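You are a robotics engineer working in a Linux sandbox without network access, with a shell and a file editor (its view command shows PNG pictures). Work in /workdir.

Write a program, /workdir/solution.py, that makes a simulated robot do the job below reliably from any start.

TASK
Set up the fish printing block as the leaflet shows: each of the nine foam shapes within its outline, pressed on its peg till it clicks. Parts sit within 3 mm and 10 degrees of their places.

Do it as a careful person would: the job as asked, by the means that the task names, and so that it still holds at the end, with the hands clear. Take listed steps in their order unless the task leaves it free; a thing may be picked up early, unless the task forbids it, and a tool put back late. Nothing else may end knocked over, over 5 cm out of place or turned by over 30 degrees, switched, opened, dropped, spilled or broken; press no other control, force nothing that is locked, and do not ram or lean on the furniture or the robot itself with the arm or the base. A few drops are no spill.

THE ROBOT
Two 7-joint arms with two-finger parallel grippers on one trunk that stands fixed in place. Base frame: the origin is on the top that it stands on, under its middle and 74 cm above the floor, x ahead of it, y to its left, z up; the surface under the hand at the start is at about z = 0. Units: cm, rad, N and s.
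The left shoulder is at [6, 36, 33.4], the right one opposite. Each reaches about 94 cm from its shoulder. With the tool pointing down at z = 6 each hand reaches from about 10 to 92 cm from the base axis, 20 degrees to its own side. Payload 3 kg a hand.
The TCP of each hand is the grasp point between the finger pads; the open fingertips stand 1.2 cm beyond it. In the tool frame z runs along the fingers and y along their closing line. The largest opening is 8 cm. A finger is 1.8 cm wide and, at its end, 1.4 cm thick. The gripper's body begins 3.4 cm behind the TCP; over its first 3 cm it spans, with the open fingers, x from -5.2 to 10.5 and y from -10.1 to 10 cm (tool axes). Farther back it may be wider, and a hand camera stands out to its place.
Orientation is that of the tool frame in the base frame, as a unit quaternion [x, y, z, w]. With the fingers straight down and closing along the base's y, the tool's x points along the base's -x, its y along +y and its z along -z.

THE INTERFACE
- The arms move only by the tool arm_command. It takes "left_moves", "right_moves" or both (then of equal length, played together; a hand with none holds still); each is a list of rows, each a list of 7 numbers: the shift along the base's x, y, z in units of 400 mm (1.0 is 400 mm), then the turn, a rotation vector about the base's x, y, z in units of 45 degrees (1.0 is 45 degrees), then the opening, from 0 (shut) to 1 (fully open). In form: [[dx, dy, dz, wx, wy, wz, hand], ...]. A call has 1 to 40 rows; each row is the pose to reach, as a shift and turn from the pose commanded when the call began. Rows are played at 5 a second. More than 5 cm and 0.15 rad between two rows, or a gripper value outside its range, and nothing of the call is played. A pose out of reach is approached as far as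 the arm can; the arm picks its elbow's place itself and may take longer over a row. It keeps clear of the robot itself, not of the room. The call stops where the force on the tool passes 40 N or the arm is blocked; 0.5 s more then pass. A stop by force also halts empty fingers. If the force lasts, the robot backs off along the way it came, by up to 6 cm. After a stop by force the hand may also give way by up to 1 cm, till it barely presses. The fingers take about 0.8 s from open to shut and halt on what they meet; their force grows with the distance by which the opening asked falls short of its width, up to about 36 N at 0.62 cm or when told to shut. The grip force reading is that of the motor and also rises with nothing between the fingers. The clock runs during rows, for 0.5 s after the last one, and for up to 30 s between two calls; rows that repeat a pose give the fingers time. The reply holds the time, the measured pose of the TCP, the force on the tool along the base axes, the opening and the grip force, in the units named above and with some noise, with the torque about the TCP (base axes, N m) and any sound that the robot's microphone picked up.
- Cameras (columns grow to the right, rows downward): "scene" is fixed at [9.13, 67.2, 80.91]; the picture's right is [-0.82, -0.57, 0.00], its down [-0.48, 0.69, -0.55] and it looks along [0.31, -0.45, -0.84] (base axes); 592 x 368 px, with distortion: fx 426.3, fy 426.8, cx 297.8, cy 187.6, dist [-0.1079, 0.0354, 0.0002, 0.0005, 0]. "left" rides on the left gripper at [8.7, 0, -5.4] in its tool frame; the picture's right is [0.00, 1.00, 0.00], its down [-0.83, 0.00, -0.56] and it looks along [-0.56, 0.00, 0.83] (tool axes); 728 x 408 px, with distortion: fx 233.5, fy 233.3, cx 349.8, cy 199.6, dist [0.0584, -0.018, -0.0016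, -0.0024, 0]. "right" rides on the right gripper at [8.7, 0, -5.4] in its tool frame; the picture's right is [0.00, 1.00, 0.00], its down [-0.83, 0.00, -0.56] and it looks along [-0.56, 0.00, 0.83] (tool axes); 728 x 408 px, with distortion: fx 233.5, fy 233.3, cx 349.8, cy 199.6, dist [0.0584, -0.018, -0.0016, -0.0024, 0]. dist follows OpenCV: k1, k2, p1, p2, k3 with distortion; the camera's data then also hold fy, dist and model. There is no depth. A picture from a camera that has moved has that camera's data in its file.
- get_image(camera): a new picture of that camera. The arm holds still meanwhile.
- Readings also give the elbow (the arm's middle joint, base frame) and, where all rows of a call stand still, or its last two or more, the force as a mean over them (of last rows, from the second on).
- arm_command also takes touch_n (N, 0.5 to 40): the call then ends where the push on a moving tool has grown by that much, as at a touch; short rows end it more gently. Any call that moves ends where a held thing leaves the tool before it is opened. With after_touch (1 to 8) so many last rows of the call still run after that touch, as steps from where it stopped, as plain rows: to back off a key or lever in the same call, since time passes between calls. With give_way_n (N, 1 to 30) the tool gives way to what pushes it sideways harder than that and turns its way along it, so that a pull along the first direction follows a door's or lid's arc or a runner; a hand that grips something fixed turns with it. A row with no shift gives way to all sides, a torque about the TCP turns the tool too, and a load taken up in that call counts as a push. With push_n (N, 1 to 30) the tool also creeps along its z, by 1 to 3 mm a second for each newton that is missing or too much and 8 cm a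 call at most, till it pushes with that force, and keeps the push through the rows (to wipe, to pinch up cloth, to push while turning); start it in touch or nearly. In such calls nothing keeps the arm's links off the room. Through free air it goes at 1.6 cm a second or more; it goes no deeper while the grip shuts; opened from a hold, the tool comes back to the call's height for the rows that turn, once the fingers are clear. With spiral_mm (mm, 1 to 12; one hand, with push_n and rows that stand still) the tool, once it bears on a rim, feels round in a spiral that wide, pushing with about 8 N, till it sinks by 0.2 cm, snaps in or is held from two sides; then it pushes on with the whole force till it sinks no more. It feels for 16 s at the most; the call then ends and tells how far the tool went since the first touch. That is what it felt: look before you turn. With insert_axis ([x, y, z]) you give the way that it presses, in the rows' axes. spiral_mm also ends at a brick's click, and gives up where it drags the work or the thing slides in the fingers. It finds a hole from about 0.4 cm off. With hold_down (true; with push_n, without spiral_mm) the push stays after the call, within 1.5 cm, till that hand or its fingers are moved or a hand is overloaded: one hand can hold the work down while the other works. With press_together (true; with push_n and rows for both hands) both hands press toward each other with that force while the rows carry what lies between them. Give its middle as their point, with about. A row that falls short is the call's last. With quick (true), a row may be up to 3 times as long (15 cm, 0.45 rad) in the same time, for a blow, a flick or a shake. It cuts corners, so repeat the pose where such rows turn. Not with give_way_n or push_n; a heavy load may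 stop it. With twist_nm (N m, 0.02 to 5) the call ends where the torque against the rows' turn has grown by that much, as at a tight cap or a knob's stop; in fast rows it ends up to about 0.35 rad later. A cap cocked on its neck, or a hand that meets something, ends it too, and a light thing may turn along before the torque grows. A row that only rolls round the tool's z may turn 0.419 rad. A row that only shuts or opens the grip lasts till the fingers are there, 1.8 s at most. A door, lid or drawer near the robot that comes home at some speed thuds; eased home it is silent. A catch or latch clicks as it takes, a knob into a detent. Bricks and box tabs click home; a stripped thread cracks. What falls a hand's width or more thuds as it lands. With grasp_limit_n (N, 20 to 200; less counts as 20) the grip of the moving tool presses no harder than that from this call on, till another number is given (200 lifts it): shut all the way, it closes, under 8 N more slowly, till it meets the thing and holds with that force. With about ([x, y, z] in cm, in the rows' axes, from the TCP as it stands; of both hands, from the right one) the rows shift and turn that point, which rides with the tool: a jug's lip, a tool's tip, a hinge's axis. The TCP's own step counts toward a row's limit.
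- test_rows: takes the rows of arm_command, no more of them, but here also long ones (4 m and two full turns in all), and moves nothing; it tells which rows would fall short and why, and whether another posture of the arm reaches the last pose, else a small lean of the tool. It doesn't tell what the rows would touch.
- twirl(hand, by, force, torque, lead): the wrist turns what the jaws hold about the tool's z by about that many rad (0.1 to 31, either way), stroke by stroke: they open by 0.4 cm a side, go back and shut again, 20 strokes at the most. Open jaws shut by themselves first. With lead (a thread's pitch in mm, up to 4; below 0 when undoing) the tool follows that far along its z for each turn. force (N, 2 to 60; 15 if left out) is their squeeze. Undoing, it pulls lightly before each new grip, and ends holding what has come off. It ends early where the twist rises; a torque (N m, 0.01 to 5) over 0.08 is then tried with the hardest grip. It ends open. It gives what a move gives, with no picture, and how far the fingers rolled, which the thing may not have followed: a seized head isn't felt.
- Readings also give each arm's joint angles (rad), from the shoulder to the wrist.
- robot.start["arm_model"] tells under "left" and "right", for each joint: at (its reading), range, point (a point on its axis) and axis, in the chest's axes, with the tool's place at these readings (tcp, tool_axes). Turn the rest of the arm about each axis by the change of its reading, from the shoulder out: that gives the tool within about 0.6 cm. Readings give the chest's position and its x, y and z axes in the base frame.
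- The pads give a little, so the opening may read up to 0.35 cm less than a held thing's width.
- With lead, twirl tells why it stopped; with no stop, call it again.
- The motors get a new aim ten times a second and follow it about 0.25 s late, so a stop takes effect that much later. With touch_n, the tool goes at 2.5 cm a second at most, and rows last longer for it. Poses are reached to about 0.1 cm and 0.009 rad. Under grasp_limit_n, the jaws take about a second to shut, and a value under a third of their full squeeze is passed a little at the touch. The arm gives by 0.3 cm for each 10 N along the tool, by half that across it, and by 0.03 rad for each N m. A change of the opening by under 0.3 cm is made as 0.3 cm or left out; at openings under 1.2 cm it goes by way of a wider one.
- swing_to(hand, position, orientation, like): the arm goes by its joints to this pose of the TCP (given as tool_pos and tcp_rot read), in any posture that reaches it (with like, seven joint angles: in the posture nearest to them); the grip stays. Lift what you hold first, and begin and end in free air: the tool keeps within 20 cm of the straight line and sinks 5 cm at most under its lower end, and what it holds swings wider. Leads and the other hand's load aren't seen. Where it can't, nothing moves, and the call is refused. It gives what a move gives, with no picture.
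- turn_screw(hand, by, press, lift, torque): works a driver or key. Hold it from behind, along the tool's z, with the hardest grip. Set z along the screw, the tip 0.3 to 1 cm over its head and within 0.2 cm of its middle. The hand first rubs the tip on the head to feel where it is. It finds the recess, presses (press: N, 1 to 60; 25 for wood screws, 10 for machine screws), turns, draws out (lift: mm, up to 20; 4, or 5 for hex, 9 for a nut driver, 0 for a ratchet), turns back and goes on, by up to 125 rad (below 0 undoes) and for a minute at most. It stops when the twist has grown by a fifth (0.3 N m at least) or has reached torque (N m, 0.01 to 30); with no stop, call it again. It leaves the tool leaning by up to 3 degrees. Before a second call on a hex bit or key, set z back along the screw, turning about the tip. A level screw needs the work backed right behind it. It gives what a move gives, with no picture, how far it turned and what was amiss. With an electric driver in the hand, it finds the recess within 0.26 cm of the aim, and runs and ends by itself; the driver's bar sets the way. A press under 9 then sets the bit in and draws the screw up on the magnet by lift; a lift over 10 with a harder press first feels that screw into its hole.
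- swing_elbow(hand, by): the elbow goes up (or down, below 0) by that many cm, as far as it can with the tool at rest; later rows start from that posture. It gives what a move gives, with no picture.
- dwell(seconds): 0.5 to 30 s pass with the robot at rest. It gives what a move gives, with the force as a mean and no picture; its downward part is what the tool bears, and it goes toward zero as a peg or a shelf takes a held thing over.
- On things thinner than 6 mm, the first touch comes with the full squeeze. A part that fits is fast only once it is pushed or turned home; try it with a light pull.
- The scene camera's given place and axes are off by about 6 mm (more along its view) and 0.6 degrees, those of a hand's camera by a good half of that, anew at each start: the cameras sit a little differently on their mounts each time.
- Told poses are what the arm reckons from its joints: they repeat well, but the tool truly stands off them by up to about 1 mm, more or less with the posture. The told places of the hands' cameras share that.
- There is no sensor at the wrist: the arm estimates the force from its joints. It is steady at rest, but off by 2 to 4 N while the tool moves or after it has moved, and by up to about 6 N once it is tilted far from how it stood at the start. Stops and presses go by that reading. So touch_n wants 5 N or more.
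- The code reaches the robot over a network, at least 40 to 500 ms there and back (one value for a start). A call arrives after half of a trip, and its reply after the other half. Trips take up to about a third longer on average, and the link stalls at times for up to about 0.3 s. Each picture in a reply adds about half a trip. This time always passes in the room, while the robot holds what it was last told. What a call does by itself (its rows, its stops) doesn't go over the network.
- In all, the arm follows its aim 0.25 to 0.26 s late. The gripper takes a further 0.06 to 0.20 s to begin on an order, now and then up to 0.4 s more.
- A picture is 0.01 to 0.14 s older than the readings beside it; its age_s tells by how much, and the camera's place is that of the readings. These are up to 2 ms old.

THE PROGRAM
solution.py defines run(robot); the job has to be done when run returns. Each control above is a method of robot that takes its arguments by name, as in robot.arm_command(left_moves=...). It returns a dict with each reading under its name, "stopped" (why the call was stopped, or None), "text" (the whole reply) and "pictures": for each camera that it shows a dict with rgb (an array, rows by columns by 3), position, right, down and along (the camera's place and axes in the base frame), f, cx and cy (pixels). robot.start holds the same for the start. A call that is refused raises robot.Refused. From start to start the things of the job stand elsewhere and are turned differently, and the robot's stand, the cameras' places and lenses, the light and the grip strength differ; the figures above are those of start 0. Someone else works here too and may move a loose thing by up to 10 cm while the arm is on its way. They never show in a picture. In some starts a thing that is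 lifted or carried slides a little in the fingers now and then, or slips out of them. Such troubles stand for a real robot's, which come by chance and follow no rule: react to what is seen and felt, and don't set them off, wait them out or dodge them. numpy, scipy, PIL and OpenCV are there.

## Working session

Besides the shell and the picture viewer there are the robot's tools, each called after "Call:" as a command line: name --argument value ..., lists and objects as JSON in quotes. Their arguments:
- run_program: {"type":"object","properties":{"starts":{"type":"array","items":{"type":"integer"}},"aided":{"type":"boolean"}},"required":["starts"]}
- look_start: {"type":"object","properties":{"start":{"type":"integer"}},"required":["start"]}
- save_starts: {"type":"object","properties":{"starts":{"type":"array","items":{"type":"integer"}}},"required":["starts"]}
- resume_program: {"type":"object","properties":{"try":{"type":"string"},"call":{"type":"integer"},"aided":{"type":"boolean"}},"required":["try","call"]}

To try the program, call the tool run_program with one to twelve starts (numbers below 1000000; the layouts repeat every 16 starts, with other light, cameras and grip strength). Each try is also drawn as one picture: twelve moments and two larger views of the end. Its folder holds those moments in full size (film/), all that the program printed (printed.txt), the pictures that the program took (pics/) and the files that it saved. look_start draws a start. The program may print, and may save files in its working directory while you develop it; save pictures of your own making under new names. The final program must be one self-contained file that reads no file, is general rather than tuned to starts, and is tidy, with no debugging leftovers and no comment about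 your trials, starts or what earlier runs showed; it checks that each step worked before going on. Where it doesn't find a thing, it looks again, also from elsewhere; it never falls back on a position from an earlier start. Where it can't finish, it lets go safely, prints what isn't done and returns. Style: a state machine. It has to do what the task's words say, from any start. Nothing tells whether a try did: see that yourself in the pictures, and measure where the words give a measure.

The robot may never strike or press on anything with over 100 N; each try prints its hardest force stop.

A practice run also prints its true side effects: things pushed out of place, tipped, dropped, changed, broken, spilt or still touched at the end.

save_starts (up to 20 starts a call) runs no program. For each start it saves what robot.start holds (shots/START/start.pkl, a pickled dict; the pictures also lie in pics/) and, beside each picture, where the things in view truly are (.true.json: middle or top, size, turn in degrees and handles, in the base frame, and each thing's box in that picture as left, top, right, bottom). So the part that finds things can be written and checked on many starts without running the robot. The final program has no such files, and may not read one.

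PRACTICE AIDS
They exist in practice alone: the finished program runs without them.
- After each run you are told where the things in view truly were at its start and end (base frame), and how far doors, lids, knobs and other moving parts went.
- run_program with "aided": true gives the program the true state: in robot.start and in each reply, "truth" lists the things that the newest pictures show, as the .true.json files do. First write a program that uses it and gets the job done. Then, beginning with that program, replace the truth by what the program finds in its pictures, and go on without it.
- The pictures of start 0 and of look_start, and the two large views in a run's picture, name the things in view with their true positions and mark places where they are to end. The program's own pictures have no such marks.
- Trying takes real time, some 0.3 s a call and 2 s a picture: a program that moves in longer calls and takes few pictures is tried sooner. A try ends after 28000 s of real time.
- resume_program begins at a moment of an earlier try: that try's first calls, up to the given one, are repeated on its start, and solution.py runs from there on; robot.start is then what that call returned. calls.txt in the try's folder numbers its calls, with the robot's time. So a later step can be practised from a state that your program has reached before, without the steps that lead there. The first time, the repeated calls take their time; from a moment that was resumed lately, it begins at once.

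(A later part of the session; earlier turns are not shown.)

```bash
cd /workdir/dev; cat p2_vision.py
```

```text
# ---------------------------------------------------------------------------------------------
# Seeing
# ---------------------------------------------------------------------------------------------

PLAIN_TINTS = [(0.0, 0.0), (0.0, -0.15), (0.08, -0.3), (-0.24, 0.22), (-0.33, 0.33), (0.0, 0.15), (0.12, -0.08)]
WORK_AREA = (0.0, 80.0, -70.0, 70.0)
PLAN_CELL = 0.4


class View:
    """A picture, with the pose of the tool and of the camera on it."""

    def __init__(self, picture, tool, mount, table_tint=None):
        self.rgb = np.asarray(picture["rgb"], np.float32)
        self.tool, self.pose = tool, tool @ mount
        self.focal = np.array([picture["f"], picture.get("fy", picture["f"])])
        self.centre = np.array([picture["cx"], picture["cy"]])
        self.distortion = np.array(picture.get("dist", np.zeros(5)), float)
        self.size = np.array(self.rgb.shape[1::-1])
        self.grey = np.log(self.rgb[..., :2].mean(2) + 5)
        smooth = np.log(cv2.GaussianBlur(self.rgb, (0, 0), 0.7) + 3)
        self.tint = smooth[..., [0, 2]] - smooth[..., [1]]
        self.table_tint = self.measure_table_tint() if table_tint is None else table_tint
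        self.tint -= np.float32(self.table_tint)
        tints = np.float32([shape.tint for shape in SHAPES] + PLAIN_TINTS)
        self.labels = (self.tint @ tints.T - (tints ** 2).sum(1) / 2).argmax(2)

    @property
    def eye(self):
        return self.pose[:3, 3]

    def project(self, points, pose=None):
        local = carry(inverse(self.pose if pose is None else pose), points)
        depth = np.maximum(local[..., 2], 0.2)
        x, y = local[..., 0] / depth, local[..., 1] / depth
        k1, k2, p1, p2, k3 = self.distortion
        r2 = np.minimum(x * x + y * y, 3.6)
        gain = 1 + r2 * (k1 + r2 * (k2 + r2 * k3))
        return np.stack([x * gain + 2 * p1 * x * y + p2 * (r2 + 2 * x * x),
                         y * gain + 2 * p2 * x * y + p1 * (r2 + 2 * y * y)], -1) * self.focal + self.centre

    def ray(self, pixel):
        matrix = np.array([[self.focal[0], 0, self.centre[0]], [0, self.focal[1], self.centre[1]], [0, 0, 1]])
        x, y = cv2.undistortPoints(np.array([[pixel]], float), matrix, self.distortion).ravel()
        return unit(self.pose[:3, :3] @ (x, y, 1))

    def on_plane(self, pixel, z):
        ray = self.ray(pixel)
        return self.eye + ray * (z - self.eye[2]) / min(ray[2], -1e-3)

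    def colour_of(self, shape):
        return np.uint8(self.labels == SHAPES.index(shape))

    def shows(self, pixels, border=3):
        return ((pixels >= border) & (pixels <= self.size - 1 - border)).all(-1)

    def scale_at(self, point):
        """Pixels for each cm at that point."""
        return self.focal[0] / max(carry(inverse(self.pose), point)[2], 1.0)

    @staticmethod
    def sample(image, pixels, method=cv2.INTER_LINEAR):
        grid = np.float32(pixels).reshape(len(pixels), -1, 2)
        values = cv2.remap(image, grid, None, method, borderMode=cv2.BORDER_REPLICATE)
        return values.reshape(pixels.shape[:-1] + image.shape[2:])

    def plan_of(self, image, z, cell):
        """The image redrawn over the work area at height z (rows along y, columns along x)."""
        x0, x1, y0, y1 = WORK_AREA
        grid = np.stack(np.meshgrid(np.arange(x0, x1, cell), np.arange(y0, y1, cell)), -1)
        pixels = self.project(at_height(grid, z))
        return self.sample(image, pixels), self.shows(pixels)

    def measure_table_tint(self):
        tint, shown = self.plan_of(self.tint, 0.0, 1.0)
        tint = tint[shown]
        warmth = tint[:, 0] - tint[:, 1]
        return np.median(tint[warmth > 0.6 * np.percentile(warmth, 75)], axis=0)

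    def profiles(self, image, pixels, normals, offsets):
        """The image along each normal, as a mean over three lines side by side."""
        sideways = normals[:, ::-1] * (1, -1)
        line = pixels[:, None] + offsets[None, :, None] * normals[:, None]
        return sum(self.sample(image, line + step * sideways[:, None], cv2.INTER_CUBIC) for step in (-1, 0, 1)) / 3

    def project_edges(self, points, tangents, outward):
        """Pixels of points on edges, with the edges' outward normals in the picture."""
        pixels = self.project(points)
        along = unit(self.project(points + 0.02 * tangents) - pixels)
        normals = along[:, ::-1] * (1, -1)
        signs = np.sign(((self.project(points + 0.02 * outward) - pixels) * normals).sum(1))
        return pixels, normals * np.where(signs == 0, 1, signs)[:, None]


PROFILE_STEP = 0.25


def strongest(response, offsets, reach):
    """Offset and height of each row's peak within reach; the height is 0 where it has none."""
    inside = np.abs(offsets) <= reach + PROFILE_STEP
    response, offsets = response[:, inside], offsets[inside]
    best = response.argmax(1)
    index = np.clip(best, 1, len(offsets) - 2)
    before, peak, after = (response[np.arange(len(best)), index + k] for k in (-1, 0, 1))
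    shift = np.clip(0.5 * (before - after) / np.minimum(before - 2 * peak + after, -1e-9), -1, 1)
    return offsets[index] + PROFILE_STEP * shift, np.where(best == index, peak, 0.0)


def profile_offsets(reach):
    return np.arange(-reach - 3.5, reach + 3.51, PROFILE_STEP)


def best_template(plan, inner, outers, yaws, span=WORK_AREA[:2]):
    """The score and the flat pose at which a plan is highest at the inner points against each set of outer ones."""
    first, last = (int((x - WORK_AREA[0]) / PLAN_CELL) for x in span)

    def means(points, yaw):
        cells = np.round(points @ flat_pose(yaw=yaw)[:2, :2].T / PLAN_CELL).astype(int)
        half = np.abs(cells).max(0)
        kernel = np.zeros(2 * half[::-1] + 1, np.float32)
        np.add.at(kernel, tuple((cells + half).T[::-1]), 1 / len(points))
        return cv2.filter2D(np.float32(plan), -1, kernel, borderType=cv2.BORDER_REPLICATE)[:, first:last]

    best = (-np.inf, None)
    for yaw in yaws:
        against = np.array([means(outer, yaw) for outer in outers])
        _, score, _, (column, row) = cv2.minMaxLoc(means(inner, yaw) - (against.max(0) + against.mean(0)) / 2)
        if score > best[0]:
            best = (score, flat_pose(WORK_AREA[0] + (first + column) * PLAN_CELL, WORK_AREA[2] + row * PLAN_CELL, 0, yaw))
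    return best


def find_block(view):
    """The block's rough pose, but for a half turn: a rectangle more yellow than the table."""
    balanced = view.rgb * np.float32(np.exp([0.24 - view.table_tint[0], 0, -0.22 - view.table_tint[1]]))
    yellow = cv2.GaussianBlur(balanced[..., :2].mean(2) - balanced[..., 2], (0, 0), 1.0)
    plan, shown = view.plan_of(yellow, 0.0, 1.0)
    wood = np.clip(np.log(np.maximum(yellow, 1) / max(np.median(plan[shown]), 1)), -0.4, 0.9)
    wood[view.labels < len(SHAPES)] = 0
    plan, shown = view.plan_of(wood, BOARD_HEIGHT, PLAN_CELL)
    points, normals = edge_samples(BOARD, 0.4, 1.0)
    inner, outer = (np.vstack([points + normals * depth * side for depth in (0.6, 1.0, 1.5)]) for side in (-1, 1))
    score, pose = best_template(plan * shown, inner, [outer], np.radians(np.arange(0, 180, 2.5)))
    return raised(pose, BOARD_HEIGHT) if score > 0.3 else None


def find_leaflet(views):
    """The pose of the leaflet's front edge (x points into it): a white strip with table before and beside it."""
    plans = []
    for view in views:
        white = np.clip((view.tint[..., 1] - view.tint[..., 0] - 0.1) / 0.25, 0, 1)
        white[view.labels < len(SHAPES)] = 0
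        plan, shown = view.plan_of(white, 0.0, PLAN_CELL)
        plans.append((plan * shown, shown))
    total, count = np.sum(plans, axis=0)
    plan = total / np.maximum(count, 1)
    depths, along = (0.3, 0.7, 1.1), np.arange(0.2, LEAFLET_WIDTH, 0.4) - LEAFLET_WIDTH / 2
    strip = np.array([(x, y) for x in depths for y in along])
    beside = np.array([(x, LEAFLET_WIDTH / 2 + y) for x in depths for y in np.arange(0.3, 4, 0.4)])
    score, pose = best_template(plan, strip, [strip * (-1, 1), beside, beside * (1, -1)],
                                np.radians(np.arange(-40, 41, 1.5)), (30.0, 68.0))
    return pose if score > 0.4 else None


class BlockMarks:
    """What can be seen of the block: the outlines that are still free, and its rim."""

    def __init__(self, covered=()):
        self.covered = list(covered)
        lines = [edge_samples(place.outline, 0.25, 0.0) for place in PLACES if place not in covered]
        rim = edge_samples(BOARD - 0.07 * np.sign(BOARD), 1.0, 0.6)
        self.points = at_height(np.vstack([points for points, _ in lines] + [rim[0]]), 0.0)
        self.outward = at_height(np.vstack([normals for _, normals in lines] + [rim[1]]), 0.0)
        self.on_rim = np.arange(len(self.points)) >= len(self.points) - len(rim[0])
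        self.weights = np.where(self.on_rim, 0.4, 1.0)

    def search(self, view, pose, reach):
        """The pose within reach that puts the outlines on dark lines and the shapes on their colours, and its score."""
        dark = np.clip(cv2.morphologyEx(view.grey, cv2.MORPH_BLACKHAT, np.ones((5, 5))), 0, 0.12)
        dark[view.labels < len(SHAPES)] = 0
        dark = cv2.GaussianBlur(dark, (0, 0), 1.2) - cv2.GaussianBlur(dark, (0, 0), 5.0)
        cues = [(dark, self.points[~self.on_rim][::2])]
        for place in self.covered:
            top = edge_samples(grown(place.outline, -0.2), 1.0, 0.0)[0]
            cues.append((cv2.GaussianBlur(np.float32(view.colour_of(place.shape)), (0, 0), 1.5) * 0.1,
                         at_height(top, THICKNESS)))
        steps = np.linspace(-reach, reach, 2 * int(np.ceil(reach / 0.12)) + 1)
        shifts = at_height(np.stack(np.meshgrid(steps, steps), -1).reshape(-1, 2), 0.0)
        best = (-np.inf, pose)
        for yaw in np.linspace(-0.06, 0.06, 7):
            turned = pose @ flat_pose(yaw=yaw)
            scores = sum(view.sample(image, view.project(carry(turned, points) + shifts[:, None])).sum(1)
                         for image, points in cues if len(points))
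            if scores.max() > best[0]:
                best = (scores.max(), flat_pose(*shifts[scores.argmax()]) @ turned)
        return best

    def match(self, view, pose, reach):
        """Which marks are in plain sight, which were found, and where, with their normals."""
        outward = self.outward @ pose[:3, :3].T
        pixels, normals = view.project_edges(carry(pose, self.points), np.cross(pose[:3, 2], outward), outward)
        offsets = profile_offsets(reach)
        grey = view.profiles(view.grey, pixels, normals, offsets)
        width = 1.0 / PROFILE_STEP
        ridge = gaussian_filter1d(grey, width, axis=1, order=2, mode="nearest") * width ** 2
        step = -gaussian_filter1d(grey, width, axis=1, order=1, mode="nearest") * width
        shift, strength = strongest(np.where(self.on_rim[:, None], step * 0.3, ridge), offsets, reach)
        sides = pixels[:, None] + np.array([-3.0, 3.0])[:, None] * normals[:, None]
        woody = np.linalg.norm(view.sample(view.tint, sides) - (0.01, -0.12), axis=-1) < 0.24
        clear = woody.all(1) & view.shows(pixels, 6)
        return clear, clear & (strength > 0.012), pixels + shift[:, None] * normals, normals

    def misfit(self, view, pose, match, camera=None):
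        _, found, pixels, normals = match
        off = view.project(carry(pose, self.points[found]), camera) - pixels[found]
        return (off * normals[found]).sum(1) * self.weights[found]

    def track(self, view, pose, spread, reaches=(3.0, 2.0, 1.5)):
        """The block's pose fitted to one picture, or None if its marks do not fit."""
        twist = np.zeros(6)
        for reach in reaches:
            match = self.match(view, pose @ twist_pose(twist), reach)
            if match[1].sum() < 20:
                return None
            twist = solve(lambda x: self.misfit(view, pose @ twist_pose(x), match), twist, spread, 0.25)
        fitted = pose @ twist_pose(twist)
        close = (np.abs(self.misfit(view, fitted, match)) < 0.5).sum()
        return fitted if close >= max(20, 0.6 * match[0].sum()) else None


def calibrate(views, poses, marks, mount):
    """The camera's mount and the block's pose that fit several pictures, with the misfit in pixels."""
    matches = [marks.match(view, pose, 1.5) for view, pose in zip(views, poses)]
    start = flat_pose(*poses[0][:3, 3], yaw_of(poses[0]))

    def residuals(x):
        return np.concatenate([marks.misfit(view, start @ twist_pose(x[6:]), match, view.tool @ mount @ twist_pose(x[:6]))
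                               for view, match in zip(views, matches)])

    spread = [0.06] * 3 + [0.001] * 3 + [1, 1, 1, 0.0003, 0.0003, 0.1]
    x = solve(residuals, np.zeros(12), spread, 0.4, rounds=8)
    return mount @ twist_pose(x[:6]), start @ twist_pose(x[6:]), np.percentile(np.abs(residuals(x)), 80)


COMPASS = circle(0, 0, 1.0, 36)


@dataclass(eq=False)
class Patch:
    """A patch of a shape's colour, with how far it reaches in each direction of the compass."""
    area: float
    middle: np.ndarray
    extents: np.ndarray
    whole: bool


def patches_of(view, shape, known=()):
    """The patches of a shape's colour, but for what shapes in the known poses account for."""
    mask = view.colour_of(shape)
    for pose in known:
        pixels = view.project(carry(pose, shape.corners))
        outline = np.int32(np.round(pixels[hull_of(pixels)]))
        cv2.polylines(cv2.fillConvexPoly(mask, outline, 0), [outline], True, 0, 4)
    mask = cv2.morphologyEx(mask, cv2.MORPH_OPEN, np.ones((3, 3), np.uint8))
    mask = cv2.morphologyEx(mask, cv2.MORPH_CLOSE, np.ones((3, 3), np.uint8))
    patches = []
    for contour in cv2.findContours(mask, cv2.RETR_EXTERNAL, cv2.CHAIN_APPROX_NONE)[0]:
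        points = contour[:, 0].astype(float)
        area = cv2.contourArea(contour)
        if area >= 20:
            extents = (points @ COMPASS.T).max(0) + 0.4
            patches.append(Patch(area, points.mean(0), extents, bool(view.shows(points, 1).all())))
    return patches


def silhouette_misfit(view, shape, pose, patch):
    return (view.project(carry(pose, shape.corners)) @ COMPASS.T).max(0) - patch.extents


def silhouette_error(view, shape, pose, patch):
    """How badly the shape's silhouette misses the patch: under 1, it fits."""
    misfit, scale = silhouette_misfit(view, shape, pose, patch), view.scale_at(pose[:3, 3])
    return max(np.std(misfit) / (0.9 + 0.05 * scale), abs(np.mean(misfit)) / (2.5 + 0.1 * scale))


def fit_lying(view, shape, patch, z):
    """The pose of a shape lying flat at height z that fits a patch best."""
    x, y, _ = view.on_plane(patch.middle, z + THICKNESS / 2)
    starts = []
    for yaw in np.arange(0, max(shape.period, 0.1), np.pi / 18):
        pose = flat_pose(x, y, z, yaw)
        misfit = silhouette_misfit(view, shape, pose, patch)
        starts.append((np.std(misfit - COMPASS @ (2 * COMPASS.T @ misfit / len(COMPASS))), yaw))
    costs = np.array([cost for cost, _ in starts])
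    minima = sorted(start for start, before, after in zip(starts, np.roll(costs, 1), np.roll(costs, -1))
                    if start[0] <= min(before, after))
    poses = []
    for _, yaw in minima[:3]:
        start = flat_pose(x, y, z, yaw)
        twist = solve(lambda t: silhouette_misfit(view, shape, start @ twist_pose(t), patch), np.zeros(6),
                      [3, 3, 0, 0, 0, 0.5 * bool(shape.period)], 1.0, rounds=3)
        poses.append(start @ twist_pose(twist))
    return min(poses, key=lambda pose: np.std(silhouette_misfit(view, shape, pose, patch)))


def edge_marks(view, shape, pose):
    """Points on the shape's silhouette and on the seam under its top layer, their tangents, and which are seam."""
    pixels = view.project(carry(pose, shape.corners))
    hull = hull_of(pixels)
    points, tangents = [], []
    for first, second in zip(hull, np.roll(hull, -1)):
        length, edge = np.linalg.norm(pixels[second] - pixels[first]), shape.corners[second] - shape.corners[first]
        free = min(2.5 / length, 0.25)
        count = int(np.ceil(length * (1 - 2 * free) / 3))
        points.append(shape.corners[first] + np.outer(free + (1 - 2 * free) * (np.arange(count) + 0.5) / count, edge))
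        tangents.append(np.tile(unit(edge), (count, 1)))
    rim, outward = edge_samples(shape.outline, 0.15, 0.2)
    seam, outward = at_height(rim - TOP_INSET / 2 * outward, SEAM_HEIGHT), at_height(outward, 0.0)
    rays = unit(carry(inverse(pose), view.eye) - seam)
    shown = ((rays * outward).sum(1) * SEAM_HEIGHT * view.scale_at(pose[:3, 3]) > 4) & (rays[:, 2] > 0.2)
    points = np.vstack(points + [seam[shown]])
    tangents = np.vstack(tangents + [np.cross((0, 0, 1), outward[shown])])
    return points, tangents, np.arange(len(points)) >= len(points) - shown.sum()


def match_edges(view, shape, pose, reach):
    """Finds the shape's edges: its points on them, their pixels and normals, and how many were looked for."""
    points, tangents, on_seam = edge_marks(view, shape, pose)
    outward = (points - shape.middle) @ pose[:3, :3].T
    pixels, normals = view.project_edges(carry(pose, points), tangents @ pose[:3, :3].T, outward)
    offsets = profile_offsets(reach)
    colours = np.maximum(view.profiles(view.rgb, pixels, normals, offsets), 0)
    light = 100 * (colours / 100) ** 1.8
    margin, width = int(3 / PROFILE_STEP), 1.0 / PROFILE_STEP
    change = unit(light[:, -margin:].mean(1) - light[:, :margin].mean(1))
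    step = (gaussian_filter1d(light, 0.8 * width, axis=1, order=1, mode="nearest") * width * change[:, None]).sum(2)
    ridge = gaussian_filter1d(np.log(colours.sum(2) + 10), width, axis=1, order=2, mode="nearest") * width ** 2
    shift, strength = strongest(np.where(on_seam[:, None], 75 * ridge, step), offsets, reach)
    pixels = pixels + shift[:, None] * normals
    own = np.float32(view.colour_of(shape))
    within, beyond = (view.sample(own, pixels + side * normals) > 0.5 for side in (-2.5, 3.0))
    found = within & (beyond == on_seam) & (strength > 1.0) & view.shows(pixels)
    return points[found], pixels[found], normals[found], len(points)


def fit_edges(views, shape, start, spread):
    """Refines a pose on the shape's edges. Gives the share of the edges that fit it, and the pose."""
    twist = np.zeros(6)
    spread = np.multiply(spread, [1, 1, 1, 1, 1, bool(shape.period)])
    for reach in (4.0, 3.0, 2.0, 1.5):
        matches = [match_edges(view, shape, start @ twist_pose(twist), reach) for view in views]
        if sum(len(match[0]) for match in matches) < 12:
            return 0.0, start

        def residuals(x):
            return np.concatenate([((view.project(carry(start @ twist_pose(x), points)) - pixels) * normals).sum(1)
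                                   for view, (points, pixels, normals, _) in zip(views, matches)])

        twist = solve(residuals, twist, spread, 0.4, rounds=3)
    return (np.abs(residuals(twist)) < 0.8).sum() / sum(match[3] for match in matches), start @ twist_pose(twist)


def best_fit(views, shape, starts, spread):
    return max((fit_edges(views, shape, start, spread) for start in starts), key=lambda fit: fit[0])


def socket_doubt(view, shape, pose):
    """From 0 to 1: whether the picture lacks a socket under the shape, or shows one in its top."""
    eye = unit(carry(inverse(pose), view.eye) - shape.middle)
    if abs(eye[2]) < 0.3:
        return 0.0
    height = THICKNESS * (eye[2] > 0)
    hole, around = (view.sample(view.grey, view.project(carry(pose, at_height(circle(0, 0, radius), height))))
                    for radius in (0.22, 0.8))
    darkness = np.clip((np.median(around) - np.median(hole) - 0.05) / 0.2, 0, 1)
    return darkness if eye[2] > 0 else 1 - darkness


def fit_tumbled(views, shape, patches):
    """The pose of a shape that lies any way up, from its patches in several pictures, with its edges' share."""
    rays = [view.ray(patch.middle) for view, patch in zip(views, patches)]
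    across = [np.eye(3) - np.outer(ray, ray) for ray in rays]
    middle = np.linalg.solve(sum(across), sum(matrix @ view.eye for matrix, view in zip(across, views)))

    def misfits(pose):
        return np.array([silhouette_misfit(view, shape, pose, patch) for view, patch in zip(views, patches)])

    def residuals(pose):
        misfit = misfits(pose).ravel()
        return misfit - np.clip(np.median(misfit), -1.5, 1.5)

    def refined(start):
        return start @ twist_pose(solve(lambda x: residuals(start @ twist_pose(x)), np.zeros(6), [1] * 3 + [0.4] * 3, 0.7, 8))

    def shape_misfit(pose):
        misfit = misfits(pose)
        return np.abs(misfit - misfit @ COMPASS @ COMPASS.T * 2 / len(COMPASS)).mean()

    starts = [flat_pose(*middle) @ twist_pose(np.r_[0, 0, 0, turn]) @ flat_pose(*-shape.middle)
              for turn in Rotation.random(1000, 0).as_rotvec()]
    poses = sorted(map(refined, sorted(starts, key=shape_misfit)[:16]), key=lambda pose: np.abs(residuals(pose)).mean())
    overturned = flat_pose(z=THICKNESS) @ twist_pose([0, 0, 0, np.pi, 0, 0])
    distinct = []
    for pose in poses:
        for twin in (pose, pose @ overturned):
            if not any(poses_agree(shape.turned_like(inverse(other) @ twin, np.eye(4)), np.eye(4), 0.4, 0.2)
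                       for other in distinct):
                distinct.append(twin)
    fits = [fit_edges(views, shape, pose, [0.5] * 3 + [0.2] * 3) for pose in distinct[:6]]
    return max(fits, key=lambda fit: fit[0] - 0.3 * np.mean([socket_doubt(view, shape, fit[1]) for view in views]))
```

```bash
cd /workdir/dev; cat p3_arm.py
```

```text
# ---------------------------------------------------------------------------------------------
# The arms
# ---------------------------------------------------------------------------------------------

DOWN = np.diag([-1.0, 1.0, -1.0, 1.0])
CAMERA_IN_TOOL = np.array([8.7, 0.0, -5.4])
CAMERA_TILT = np.radians(34.2)
FULL_OPENING = 8.0
FINGER_WIDTH, FINGER_THICKNESS, FINGER_REACH = 1.8, 1.4, 1.2

# A link's ball: the joint that it starts from, its shift along each joint's axis, its radius.
LINK_BALLS = np.array([
    (0, 33, 0, 0, 0, 0, 0, 0, 9.0), (0, 26, 0, 0, 0, 0, 0, 0, 7.5), (0, 19, 0, 0, 0, 0, 0, 0, 6.5),
    (0, 11, 0, 0, 0, 0, 0, 0, 6.5), (0, 0, 7, 0, 0, 0, 0, 0, 6.0), (0, 0, 0, 0, 0, 0, 0, 0, 6.0),
    (0, 0, -7, 0, 0, 0, 0, 0, 6.0), (0, 0, 0, -11, 0, 0, 0, 0, 6.5), (0, 0, 0, -21, 0, 0, 0, 0, 6.5),
    (3, 0, 0, 0, 6, 0, 0, 0, 7.0), (3, 0, 0, 0, -6, 0, 0, 0, 7.0), (4, 0, 0, 0, 0, 28, 0, 0, 7.0),
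    (4, 0, 0, 0, 0, 18, 0, 0, 7.5), (4, 0, 0, 0, 0, 9, 7, 0, 5.0), (4, 0, 0, 0, 0, 9, -7, 0, 5.0),
    (4, 0, 0, 0, 0, 0, 8, 0, 5.0), (4, 0, 0, 0, 0, 0, -8, 0, 5.0), (4, 0, 0, 0, 0, 0, 0, 0, 6.0),
    (6, 0, 0, 0, 0, 0, 0, 14, 5.5), (6, 0, 0, 0, 0, 0, 0, 8, 5.5), (6, 0, 0, 0, 0, 0, 0, 2, 5.0)])
# A ball of the hand: its middle in the tool frame, its radius. The last one holds the fingertips and their load.
HAND_BALLS = np.array([(x, y, -5.0, 1.6) for x in (-1.0, 1.0) for y in (-9.0, 9.0)]
                      + [(x, y, -5.2, 1.8) for x in (-1.5, 1.5) for y in (-4.5, 0.0, 4.5)]
                      + [(0, -8.0, -8.0, 2.8), (0, 8.0, -8.0, 2.8), (-3.5, 0, -7.5, 2.0), (8.9, 0, -6.0, 2.6),
                         (5.5, 0, -12.0, 3.2), (-5.0, 0, -12.0, 3.0), (0, 0, -1.5, 3.6)])
RADII = np.r_[LINK_BALLS[:, -1], HAND_BALLS[:, -1]]
UPPER_ARM, LOWER_ARM, WRIST_AND_HAND = slice(0, 9), slice(9, None), slice(17, None)


def tool_pose(position, yaw=0.0, tilt=0.0):
    """The tool pointing down, with its camera tilted toward the vertical, then turned by yaw."""
    return flat_pose(*position, yaw) @ twist_pose([0, 0, 0, 0, tilt, 0]) @ DOWN


def viewing_pose(target, distance, yaw=0.0, tilt=CAMERA_TILT):
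    """The tool pose at which the hand camera looks straight at the target."""
    offset = CAMERA_IN_TOOL + distance * np.array([-np.sin(CAMERA_TILT), 0, np.cos(CAMERA_TILT)])
    return tool_pose(target, yaw, tilt) @ flat_pose(*-offset)


def camera_pose(picture):
    pose = flat_pose(*picture["position"])
    pose[:3, :3] = Rotation.from_matrix(np.array([picture["right"], picture["down"], picture["along"]]).T).as_matrix()
    return pose


def rotations(axis, angles):
    x, y, z = axis
    cross = np.array([[0, -z, y], [z, 0, -x], [-y, x, 0]])
    return np.eye(3) + np.multiply.outer(np.sin(angles), cross) + np.multiply.outer(1 - np.cos(angles), cross @ cross)


def turned(matrices, vectors):
    return (matrices @ np.asarray(vectors)[..., None])[..., 0]


def angle_about(axis, start, end):
    """The turn about an axis that brings one vector toward another."""
    return np.arctan2(np.cross(start, end) @ axis, (start * end).sum(-1) - (start @ axis) * (end @ axis))


def angles_about_two(first, second, start, end, branch):
    """Turns about two crossing axes (the second one acts first) from one vector to another, and if they exist."""
    cosine, across = first @ second, np.cross(first, second)
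    a = (end @ first - cosine * (start @ second)) / (1 - cosine ** 2)
    b = (start @ second - cosine * (end @ first)) / (1 - cosine ** 2)
    square = ((start * start).sum(-1) - a * a - b * b - 2 * a * b * cosine) / (across @ across)
    between = (a[:, None] * first + b[:, None] * second
               + (branch * np.sqrt(np.maximum(square, 0)))[:, None] * across)
    return angle_about(first, between, end), angle_about(second, start, between), square > -1e-3


class Chain:
    """An arm's kinematics: three axes meet at the shoulder, the fifth and sixth at the wrist."""

    ROOM = np.array([0.15, 0.15, 0.15, 0.06, 0.15, 0.12, 0.2])
    ROLLS = np.r_[0.0, np.outer(np.r_[0.05, 0.12, np.arange(0.25, 3.1, 0.2)], (1, -1)).ravel()]

    def __init__(self, model, chest):
        self.zero = np.array(model["at"], float)
        self.low, self.high = np.array(model["range"], float).T
        self.points = np.array(model["point"], float) + chest
        self.axes = unit(np.array(model["axis"], float))
        self.tool = flat_pose(*(np.array(model["tcp"]) + chest))
        self.tool[:3, :3] = Rotation.from_matrix(np.array(model["tool_axes"]).T).as_matrix()
        self.shoulder, self.wrist = self.points[0], self.points[4]
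        self.straight_wrist = wrap(self.zero[5] + angle_about(self.axes[5], self.axes[6], self.axes[4]), np.pi)

    def forward(self, joints):
        """The tool's pose, and a point and the axis of each joint, for a posture or an array of them."""
        pose = np.tile(np.eye(4), joints.shape[:-1] + (1, 1))
        rotation, shift = pose[..., :3, :3], pose[..., :3, 3]
        points, axes = np.empty((2,) + joints.shape + (3,))
        for i, (point, axis) in enumerate(zip(self.points, self.axes)):
            points[..., i, :], axes[..., i, :] = rotation @ point + shift, rotation @ axis
            rotation[:] = rotation @ rotations(axis, joints[..., i] - self.zero[i])
            shift[:] = points[..., i, :] - rotation @ point
        return pose @ self.tool, points, axes

    def balls(self, joints):
        """The middles of the balls that enclose the arm."""
        pose, points, axes = self.forward(joints)
        links = points[..., LINK_BALLS[:, 0].astype(int), :] - np.sign(self.axes[0, 2]) * LINK_BALLS[:, 1:8] @ axes
        hand = HAND_BALLS[:, :3] @ pose[..., :3, :3].swapaxes(-1, -2) + pose[..., None, :3, 3]
        return np.concatenate([links, hand], axis=-2)

    def leeways(self, joints):
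        """How far each joint is from its limits, and the wrist from straight, as shares of the room to keep."""
        return np.concatenate([np.minimum(joints - self.low, self.high - joints) / self.ROOM,
                               np.abs(joints[..., 5:6] - self.straight_wrist) / 0.18], axis=-1)

    def leeway(self, joints):
        return self.leeways(joints).min(-1)

    def follow(self, joints, target):
        """The posture in which a short straight move to the target ends, or None."""
        joints = np.array(joints, float)
        for _ in range(25):
            pose, points, axes = self.forward(joints)
            error = np.r_[(target[:3, 3] - pose[:3, 3]) / 30, turn_of(target @ inverse(pose))]
            if np.abs(error).max() < 2e-3:
                return joints if self.leeway(joints) > 0.5 else None
            jacobian = np.hstack([np.cross(axes, pose[:3, 3] - points) / 30, axes]).T
            step = jacobian.T @ np.linalg.solve(jacobian @ jacobian.T + 1e-3 * np.eye(6), error)
            joints += step * min(1.0, 0.15 / np.abs(step).max())
        return None

    def awkwardness(self, joints):
        """0 for an upright arm with room in all joints."""
        tight = np.maximum(2.5 - self.leeways(joints), 0)
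        stretch = np.maximum(1.0 - joints[..., 3], 0)
        return 0.8 * joints[..., 2] ** 2 + 0.25 * joints[..., 4] ** 2 + 0.25 * (tight ** 2).sum(-1) + 4 * stretch ** 2

    def postures(self, target):
        """The postures that reach a pose, the least awkward first."""
        axes, shoulder, wrist = self.axes, self.shoulder, self.wrist
        offset, reference = target[:3, 3] - shoulder, self.points[6] - wrist
        swivel = np.arctan2(offset[1], offset[0]) - np.arctan2(reference[1], reference[0])
        plain_roll = (yaw_of(target) - yaw_of(self.tool) - swivel) * np.sign(axes[6, 2])
        roll = np.tile(plain_roll + self.ROLLS, 4)
        wrist_branch, shoulder_branch = np.repeat([(1, 1), (1, -1), (-1, 1), (-1, -1)], len(self.ROLLS), axis=0).T
        whole = target @ inverse(self.tool)
        unroll = rotations(axes[6], -roll)
        rotation = whole[:3, :3] @ unroll
        span = carry(whole, self.points[6] + turned(unroll, wrist - self.points[6])) - shoulder

        fore, upper = wrist - self.points[3], shoulder - self.points[3]
        cosine = (fore @ fore + upper @ upper - (span * span).sum(1)) / (2 * np.linalg.norm(fore) * np.linalg.norm(upper))
        bend = angle_about(axes[3], fore, upper) - np.arccos(np.clip(cosine, -1, 1))
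        seen = turned(rotations(axes[3], -bend), upper) - fore
        fifth, sixth, exists = angles_about_two(axes[4], axes[5], turned(rotation.transpose(0, 2, 1), -span), seen,
                                                wrist_branch)
        rest = rotation @ (rotations(axes[3], bend) @ rotations(axes[4], fifth)
                           @ rotations(axes[5], sixth)).transpose(0, 2, 1)
        first, second, _ = angles_about_two(axes[0], axes[1], np.tile(axes[2], (len(roll), 1)), rest @ axes[2],
                                            shoulder_branch)
        last = (rotations(axes[0], first) @ rotations(axes[1], second)).transpose(0, 2, 1) @ rest
        third = angle_about(axes[2], axes[1], last @ axes[1])

        middle = (self.low + self.high) / 2
        joints = middle + wrap(self.zero + np.c_[first, second, third, bend, fifth, sixth, roll] - middle)
        joints = joints[exists & (np.abs(cosine) < 0.995) & (self.leeway(joints) >= 1) & (np.abs(joints[:, 2]) < 1.7)]
        return joints[np.argsort(self.awkwardness(joints))]


class Setback(Exception):
    """A step did not go as it should."""


class Refusal(Setback):
    """The robot turned a call down, and nothing moved."""


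class Link:
    """The robot with its latest readings."""

    def __init__(self, robot):
        self.robot = robot
        self.readings = dict(robot.start)

    def call(self, control, **arguments):
        try:
            reply = getattr(self.robot, control)(**arguments)
        except self.robot.Refused as refusal:
            raise Refusal(f"{control} was refused: {refusal}") from refusal
        self.readings.update(reply)
        return reply


class Arm:
    def __init__(self, link, side):
        self.link, self.side = link, side
        self.chain = Chain(link.readings["arm_model"][side], np.array(link.readings["chest position"]))
        self.outward = np.sign(self.chain.shoulder[1])
        self.rest = self.chain.postures(tool_pose((39, 51 * self.outward, 50)))[0]
        self.asked_opening = FULL_OPENING
        self.mount = inverse(self.pose) @ camera_pose(link.readings["pictures"][side])
        self.calibrated = False
        self.table_tint = None
        self.level = 0.0
        self.unreached = []

    def reading(self, name):
        return np.array(self.link.readings[f"{self.side}_{name}"], float)

    @property
    def pose(self):
        pose = flat_pose(*self.reading("tool_pos"))
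        pose[:3, :3] = Rotation.from_quat(self.reading("tcp_rot")).as_matrix()
        return pose

    @property
    def joints(self):
        return self.reading("joint angles")

    @property
    def opening(self):
        return float(self.reading("opening"))

    @property
    def push(self):
        return self.reading("ft_force")[2]

    def is_at(self, tool, shift=0.5, turn=0.04):
        return poses_agree(self.pose, tool, shift, turn)

    def balks_at(self, tool):
        """Whether the arm has already failed to come to much the same pose."""
        return any(poses_agree(tool, pose, 1.5, 0.2) for pose in self.unreached)

    def look(self):
        picture = self.link.call("get_image", camera=self.side)["pictures"][self.side]
        return View(picture, self.pose, self.mount, self.table_tint)

    def play(self, twists, **options):
        grip = float(np.clip(self.asked_opening / FULL_OPENING, 0, 1))
        rows = [(twist[:3] / 40).tolist() + (twist[3:] / (np.pi / 4)).tolist() + [grip] for twist in twists]
        return self.link.call("arm_command", **{f"{self.side}_moves": rows}, **options)

    def twist_to(self, tool):
        return np.r_[tool[:3, 3] - self.pose[:3, 3], turn_of(tool @ inverse(self.pose))]

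    def move(self, tool, step=3.0, **options):
        """Goes to a pose along a straight line, in rows of the given length."""
        twist = self.twist_to(tool)
        count = max(np.linalg.norm(twist[:3]) / step, np.linalg.norm(twist[3:]) / 0.12, 1)
        count = min(int(np.ceil(count)), 40)
        return self.play(np.linspace(0, twist, count + 1)[1:], **options)

    def rise(self, height):
        return self.move(raised(self.pose, max(height, 0)), step=2.0)

    def set_opening(self, opening):
        self.asked_opening = opening
        return self.play(np.zeros((2, 6)))

    def swing(self, joints):
        tool = self.chain.forward(joints)[0]
        return self.link.call("swing_to", hand=self.side, position=tool[:3, 3].tolist(), like=joints.tolist(),
                              orientation=Rotation.from_matrix(tool[:3, :3]).as_quat().tolist())
```

```bash
cd /workdir/dev; cat p4_plan.py
```

```text
# ---------------------------------------------------------------------------------------------
# Planning
# ---------------------------------------------------------------------------------------------

STAND_BALLS = np.array([(0, 0, 3, 5.5), (2, 0, 11, 5.5), (-5, 0, 17, 5.0), (-12, 0, 25, 5.0)])
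TIP_HEIGHT = 0.45
RELEASE_HEIGHT = 0.45
RELEASE_OPENING = 0.6
PICK_HOVER, PUT_HOVER = 10.0, 7.0
LEANS = (-0.35, 0.0, 0.3, 0.6, 0.9)
# A pad's face as a grid (x and z of the tool), with one more ring of points around it.
PAD_GRID = np.stack(np.meshgrid(np.linspace(-1.2, 1.2, 9), np.linspace(-0.9, 1.5, 9)), -1)


@dataclass(eq=False)
class Part:
    """A foam shape where it was last seen."""
    shape: Shape
    pose: np.ndarray
    sure: bool = True

    @property
    def middle(self):
        return carry(self.pose, self.shape.middle)

    @property
    def upright(self):
        return tilt_of(self.pose) < 0.06

    def distance(self, other):
        return np.linalg.norm(self.middle[:2] - other.middle[:2])


@dataclass(eq=False)
class Grip:
    """The tool's pose in a shape's frame and the shape's width between the pads. A firm one will do for the peg."""
    tool: np.ndarray
    width: float
    cost: float
    firm: bool = True


@dataclass(eq=False)
class Stance:
    """An arm's posture for a tool pose, and the one from which it comes down to it."""
    tool: np.ndarray
    joints: np.ndarray
    above: np.ndarray
    cost: float


@dataclass(eq=False)
class Plan:
    """How to take a part, and where to bring it: on its peg, or aside to be taken anew."""
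    arm: Arm
    part: Part
    grip: Grip
    opening: float
    pick: Stance
    put: Stance
    aside: bool = False


def tip_depth(lean):
    """How far the fingertips reach below the TCP."""
    return FINGER_REACH * np.cos(lean) + FINGER_WIDTH / 2 * abs(np.sin(lean))


def pinch(shape, tool):
    """Centres a tool pose on the shape. Gives it, the width held, and how badly the pads meet the shape."""
    normals = shape.normals @ tool[:3, :3]
    slopes = np.where(np.abs(normals[:, 1]) < 1e-6, 1e-6, normals[:, 1])
    bounds = (shape.offsets - shape.normals @ tool[:3, 3] - PAD_GRID @ normals[:, ::2].T) / slopes
    highs, lows = bounds[..., slopes > 0].min(-1), bounds[..., slopes < 0].max(-1)
    widths = highs - lows
    met = np.pad(widths[1:-1, 1:-1] > 0, 1)
    if met.sum() < 10:
        return tool, 0.0, np.inf
    high, low = highs[met].max(), lows[met].min()
    skew, wedge = high - low - widths[met].max(), (widths.max() - widths[met].max()) / 0.3
    return tool @ flat_pose(y=(high + low) / 2), high - low, 2 * skew + 4 * wedge + 2 * (1 - met.sum() / 49)


def firm_grips(shape, leans=(0.0,)):
    """The shape's own grips, for when it lies flat and the right way up."""
    grips = []
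    for rank, (direction, shift) in enumerate(shape.grips):
        for flip, lean in product((0, np.pi), leans):
            position = (0, shift, TIP_HEIGHT + tip_depth(lean) - 0.45 * abs(np.sin(lean)))
            tool, width, _ = pinch(shape, flat_pose(yaw=np.radians(direction)) @ tool_pose(position, flip - np.pi / 2, lean))
            grips.append(Grip(tool, width, 0.5 * rank + 4 * abs(lean)))
    return grips


def release_lean(shape, tool):
    """The lean at which to let go of a gripped shape so that it ends the most nearly flat and upright, with a cost."""
    def cost(lean):
        pose = tool_pose((0, 0, 0), 0, lean) @ inverse(tool)
        face = shape.resting_face(pose)
        return 12 * (1 + face[2]) + 8 * np.arccos(np.clip(-pose[2, :3] @ face, -1, 1)) + abs(lean)

    return min((cost(lean), lean) for lean in np.arange(LEANS[0], LEANS[-1] + 0.01, 0.05))


def makeshift_grips(part):
    """Grips for a part that lies any way up. Those cost the least that let the hand turn it upright."""
    shape, floor = part.shape, part.shape.lowest(part.pose)
    axis = part.pose[:3, 2] if abs(part.pose[2, 2]) < 0.9 else part.pose[:3, 0]
    grips = []
    for yaw, lean in product(np.arctan2(axis[1], axis[0]) + np.arange(24) * np.pi / 12, LEANS):
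        turning, _ = release_lean(shape, inverse(part.pose) @ tool_pose((0, 0, 0), yaw, lean))
        for shift, height in product((0.0, -0.9, 0.9), (0.3, 0.9, 1.5, 2.3)):
            position = (*part.middle[:2] + shift * np.array([np.cos(yaw), np.sin(yaw)]), floor + height + tip_depth(lean))
            tool, width, flaw = pinch(shape, inverse(part.pose) @ tool_pose(position, yaw, lean))
            if flaw < 6 and width < FULL_OPENING - 0.8:
                grips.append(Grip(tool, width, 1 + flaw + turning + abs(lean) + 0.3 * abs(shift), firm=False))
    return grips


def finger_room(tool, width, opening, obstacles):
    """How near the fingers come to any of the obstacles (polygon, top) while they open or shut."""
    lean = np.arctan2(-tool[2, 0], -tool[2, 2])
    flat = flat_pose(*tool[:2, 3], yaw=np.arctan2(-tool[0, 1], tool[1, 1]))
    tip = tool[2, 3] - tip_depth(lean)
    room = 3.0
    for polygon, top in obstacles:
        height = top - tip
        if height > -0.1 and polygon_distance(polygon, tool[:2, 3]) < 10:
            half = FINGER_WIDTH / 2 + 0.1 * max(height - 1.7, 0) + max(height, 1.0) * abs(np.tan(lean))
            outer = opening / 2 + FINGER_THICKNESS + 0.72 * max(height - 1.7 * np.cos(lean), 0)
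            for near, far in ((width / 2, outer), (-outer, -width / 2)):
                room = min(room, polygon_gap(footprint(flat, rectangle(-half, half, near, far)), polygon))
    return room


def ball_gap(middles, radii, other_middles, other_radii):
    squares = ((middles ** 2).sum(-1)[..., None] + (other_middles ** 2).sum(-1)[..., None, :]
               - 2 * middles @ other_middles.swapaxes(-1, -2))
    return (np.sqrt(np.maximum(squares, 0)) - radii[:, None] - other_radii).min((-1, -2))


def prism_of(points):
    """The outline and the top of a low thing."""
    return points[hull_of(points), :2], points[:, 2].max()


class Table:
    """What is known of the things on the table, and the ways for the arms among them."""

    def __init__(self, arms):
        self.arms = arms
        self.leaflet = None
        self.block = None
        self.loose = []
        self.covered = []
        self.random = np.random.default_rng(0)

    # What is where

    @property
    def level(self):
        return self.block[2, 3] - BOARD_HEIGHT

    def leaflet_distance(self, points):
        x, y, z = np.moveaxis(carry(inverse(self.leaflet), points), -1, 0)
        front = (LEAFLET_LEAN * z - x) / np.hypot(1, LEAFLET_LEAN)
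        return np.max([front, x - LEAFLET_DEPTH, np.abs(y) - LEAFLET_WIDTH / 2, z - LEAFLET_HEIGHT], axis=0)

    def loose_prisms(self, but=None):
        return [prism_of(carry(part.pose, part.shape.corners)) for part in self.loose if part is not but]

    def obstacles(self, but=None):
        """Outlines and tops of the low things."""
        things = self.loose_prisms(but) + [(footprint(self.block, BOARD), self.block[2, 3])]
        peg = rectangle(*PEG_WIDTH * np.array([-0.5, 0.5, -0.5, 0.5]))
        for place in PLACES:
            outline, height = (place.outline, THICKNESS) if place in self.covered else (peg + place.peg, PEG_HEIGHT)
            things.append((footprint(self.block, outline), self.block[2, 3] + height))
        return things

    def patches(self, view, shape):
        """The patches in a picture that may be a loose part of this shape, each with its spot on the table."""
        found = []
        for patch in patches_of(view, shape, [self.block @ place.pose for place in self.covered if place.shape is shape]):
            x, y, _ = spot = view.on_plane(patch.middle, self.level + THICKNESS / 2)
            within = WORK_AREA[0] < x < WORK_AREA[1] and WORK_AREA[2] < y < WORK_AREA[3]
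            on_leaflet = self.leaflet_distance(np.linspace(view.eye, spot, 60)).min() < 0.6
            if within and not on_leaflet and patch.area > 0.8 * view.scale_at(spot) ** 2:
                found.append((patch, spot))
        return found

    def sightings(self, view, shape):
        """The loose parts of a shape that a picture shows, the best first."""
        found = []
        for patch, _ in self.patches(view, shape):
            spot = view.on_plane(patch.middle, self.block[2, 3] + THICKNESS / 2)
            on_block = polygon_distance(footprint(self.block, BOARD), spot) < 0
            pose = fit_lying(view, shape, patch, self.level + BOARD_HEIGHT * on_block)
            found.append((silhouette_error(view, shape, pose, patch) + (on_block or not patch.whole), pose))
        return [Part(shape, pose, error < 1) for error, pose in sorted(found, key=lambda item: item[0]) if error < 8]

    def observe(self, view):
        """Brings the loose parts up to date with a picture."""
        loose = []
        for shape in SHAPES:
            count = sum(place.shape is shape and place not in self.covered for place in PLACES)
            seen = self.sightings(view, shape) if count else []
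            known = sorted((part for part in self.loose if part.shape is shape),
                           key=lambda part: -min((part.distance(other) for other in seen), default=0))
            kept = []
            for part in sorted(seen + known, key=lambda part: not part.sure):
                if all(part.distance(other) > 2.4 for other in kept):
                    kept.append(part)
            loose += kept[:count]
        self.loose = loose

    # Where an arm can be

    def clearance(self, arm, joints, travelling=False, other_parked=False):
        """How far an arm keeps from the robot and the room, in a posture or an array of them."""
        balls = arm.chain.balls(joints)
        other = next(other for other in self.arms if other is not arm)
        fixed = np.vstack([other.chain.balls(other.rest if other_parked else other.joints), STAND_BALLS[:, :3]])
        moving, radii = balls[..., LOWER_ARM, :], RADII[LOWER_ARM]
        bottoms = moving[..., 2] - radii
        gaps = [ball_gap(moving, radii, fixed, np.r_[RADII + 1.5, STAND_BALLS[:, 3]]),
                ball_gap(balls[..., WRIST_AND_HAND, :], RADII[WRIST_AND_HAND], balls[..., UPPER_ARM, :], RADII[UPPER_ARM])]
        if self.leaflet is None:
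            gaps.append(bottoms.min(-1) - LEAFLET_HEIGHT)
        else:
            gaps.append((self.leaflet_distance(moving) - radii).min(-1) - 1.0)
        if travelling:
            gaps.append(bottoms.min(-1) - BOARD_HEIGHT - THICKNESS - 1.0)
        elif self.block is not None:
            heights = bottoms - self.level - 0.3
            for polygon, top in self.loose_prisms() + [(footprint(self.block, BOARD), self.block[2, 3] + THICKNESS)]:
                heights = np.minimum(heights, np.maximum(bottoms - top, polygon_distance(polygon, moving) - radii - 0.5))
            gaps.append(5 * heights[..., :-1].min(-1))
        return np.min(gaps, axis=0)

    def stance(self, arm, tool, rise=0.0):
        """The best posture for a tool pose that the arm can also leave straight upward, or None."""
        postures = arm.chain.postures(tool)
        if len(postures) == 0 or arm.balks_at(tool):
            return None
        clearances = self.clearance(arm, postures, other_parked=True)
        costs = arm.chain.awkwardness(postures) + 0.3 * np.maximum(3 - clearances, 0) ** 2
        for index in [index for index in np.argsort(costs) if clearances[index] > 0.3][:4]:
            above = arm.chain.follow(postures[index], raised(tool, rise))
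            if above is not None and arm.chain.leeway(above) > 0.9:
                if self.clearance(arm, np.linspace(postures[index], above, 4), other_parked=True).min() > 0.3:
                    return Stance(tool, postures[index], above, costs[index])
        return None

    def route(self, arm, goal, roundabout=False):
        """Postures between which the arm can swing freely to the goal, or None."""
        start = arm.joints
        at_start, at_goal = self.clearance(arm, np.array([start, goal]), travelling=True) - 0.3

        def free(first, last):
            way = np.linspace(*np.broadcast_arrays(first, last), 20)
            need = np.minimum(at_start + 3 * np.abs(way - start)[..., :6].max(-1),
                              at_goal + 3 * np.abs(way - goal)[..., :6].max(-1))
            return (self.clearance(arm, way, travelling=True) >= np.minimum(need, 3.0)).all(0)

        if not roundabout and free(start, goal):
            return [goal]
        for spread in (0.15, 0.3, 0.5, 0.8, 0.8)[roundabout:]:
            shares = self.random.uniform(0.1, 0.9, (120, 1))
            vias = start + shares * (goal - start) + self.random.normal(0, spread, (120, 7))
            vias = vias[(arm.chain.leeway(vias) > 1) & (self.clearance(arm, vias, travelling=True) > 3)]
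            vias = vias[free(start, vias) & free(vias, goal)] if len(vias) else vias
            if len(vias):
                lengths = np.linalg.norm(vias - start, axis=1) + np.linalg.norm(vias - goal, axis=1)
                return [vias[lengths.argmin()], goal]
        return None

    # How a part can be taken and put

    def opening_for(self, part, grip, tool):
        """The opening that leaves the fingers the most room on both sides, and that room."""
        obstacles = self.obstacles(but=part)
        openings = np.minimum(grip.width + np.array([2.4, 1.6, 1.1, 0.7]), FULL_OPENING)
        rooms = [min((opening - grip.width) / 2, finger_room(tool, grip.width, opening, obstacles))
                 for opening in openings]
        return openings[np.argmax(rooms)], max(rooms)

    def picks(self, arm, part, grip):
        """The ways to take a part with a grip: (cost, opening, stance)."""
        for turn in part.shape.turns if grip.firm else [0.0]:
            tool = part.pose @ flat_pose(yaw=turn) @ grip.tool
            opening, room = self.opening_for(part, grip, tool)
            stance = self.stance(arm, tool, PICK_HOVER) if room > 0.15 else None
            if stance:
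                yield stance.cost + grip.cost + 3 * max(0.8 - room, 0), opening, stance

    def puts(self, arm, place, grip):
        """The ways to set a part on its peg with a grip: (cost, stance)."""
        neighbours = [(footprint(self.block, other.outline), self.block[2, 3] + THICKNESS) for other in self.covered]
        for turn in place.shape.turns:
            tool = self.block @ place.pose @ flat_pose(z=RELEASE_HEIGHT, yaw=turn) @ grip.tool
            room = finger_room(tool, grip.width, grip.width + RELEASE_OPENING, neighbours)
            stance = self.stance(arm, tool, PUT_HOVER) if room > 0.1 else None
            if stance:
                yield stance.cost + 2 * max(0.8 - room, 0), stance

    def direct_plan(self, part, place):
        """The cost of the best plan that brings a part straight to its peg, and that plan."""
        best = (np.inf, None)
        for arm, grip in product(self.arms, firm_grips(part.shape) if part.upright else []):
            puts = list(self.puts(arm, place, grip))
            for (pick_cost, opening, pick), (put_cost, put) in product(self.picks(arm, part, grip) if puts else (), puts):
                cost = pick_cost + put_cost + 0.15 * np.linalg.norm(pick.joints - put.joints)
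                cost += 0.3 * np.linalg.norm(arm.pose[:3, 3] - pick.tool[:3, 3]) / 50
                if cost < best[0]:
                    best = (cost, Plan(arm, part, grip, opening, pick, put))
        return best

    def takings(self, part, count):
        """The best ways to take a part so as to move it aside: (cost, arm, grip, opening, stance)."""
        grips = makeshift_grips(part) + (firm_grips(part.shape, LEANS[:-1]) if part.upright else [])
        options = []
        for grip in sorted(grips, key=lambda grip: grip.cost):
            if len(options) == count and grip.cost + 1 > options[-1][0]:
                break
            options += [(cost, arm, grip, opening, pick) for arm in self.arms
                        for cost, opening, pick in self.picks(arm, part, grip)]
            options = sorted(options, key=lambda option: option[0])[:count]
        return options

    def free_spots(self, part, near):
        """Bare places within both arms' reach, the best first."""
        spots = np.array(list(product(np.arange(20.0, 54, 3), np.arange(-36.0, 37, 3))))
        room = np.min([polygon_distance(polygon, spots) for polygon, _ in self.obstacles(but=part)]
                      + [self.leaflet_distance(at_height(spots, 0.0)) - 4], axis=0)
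        reach = np.array([np.linalg.norm(spots - arm.chain.shoulder[:2], axis=1) for arm in self.arms])
        costs = (4 * np.maximum(8.5 - room, 0) + 2 * np.maximum(np.abs(reach - 54) - 19, 0).sum(0)
                 + 0.2 * np.linalg.norm(spots - near[:2], axis=1))
        return [spots[index] for index in np.argsort(costs) if room[index] > 5.0]

    def leads_on(self, part, pose, place):
        """Whether a part let go in that pose could go on from there: to its peg, or a quarter turn nearer upright."""
        before, part.pose = part.pose, part.shape.settled(pose, self.level)
        if part.upright:
            good = place is None or self.direct_plan(part, place)[0] < 6
        else:
            good = any(option[0] < 12 * (1 - part.pose[2, 2]) + 1 for option in self.takings(part, 1))
        part.pose = before
        return good

    def put_aside(self, arm, part, grip, joints, place=None):
        """A stance to lay a part on the bare table, if possible so that it can go on to its place from there."""
        _, lean = release_lean(part.shape, grip.tool)
        depth = max(-part.shape.lowest(tool_pose((0, 0, 0), 0, lean) @ inverse(grip.tool)), tip_depth(lean) + 0.1)
        fallback = None
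        for spot in self.free_spots(part, arm.chain.forward(joints)[0][:3, 3])[:40:4]:
            tools = [tool_pose((*spot, self.level + depth), yaw, lean) for yaw in np.arange(8) * np.pi / 4]
            stances = [self.stance(arm, tool, PICK_HOVER) for tool in tools if self.opening_for(part, grip, tool)[1] > 0.35]
            for stance in sorted(filter(None, stances), key=lambda s: s.cost + 0.3 * np.linalg.norm(s.joints - joints))[:3]:
                if self.leads_on(part, stance.tool @ inverse(grip.tool), place):
                    return stance
                fallback = fallback or stance
        return fallback

    def aside_plan(self, part, place=None):
        """The cost of the best plan that moves a part to a better spot, and that plan."""
        for cost, arm, grip, opening, pick in self.takings(part, 4):
            put = self.put_aside(arm, part, grip, pick.joints, place)
            if put:
                return cost, Plan(arm, part, grip, opening, pick, put, aside=True)
        return np.inf, None

    def plan_for(self, parts, place):
        """The next plan that serves to bring one of these parts to the place, or None."""
        cost, plan = min((self.direct_plan(part, place) for part in parts), key=lambda item: item[0])
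        if cost > 4.5:
            aside_cost, aside = min((self.aside_plan(part, place) for part in parts), key=lambda item: item[0])
            plan = aside if aside_cost + 3 < cost else plan
        for neighbour in self.loose:
            if plan is None and neighbour not in parts and min(map(neighbour.distance, parts)) < 8:
                plan = self.aside_plan(neighbour)[1]
        return plan
```

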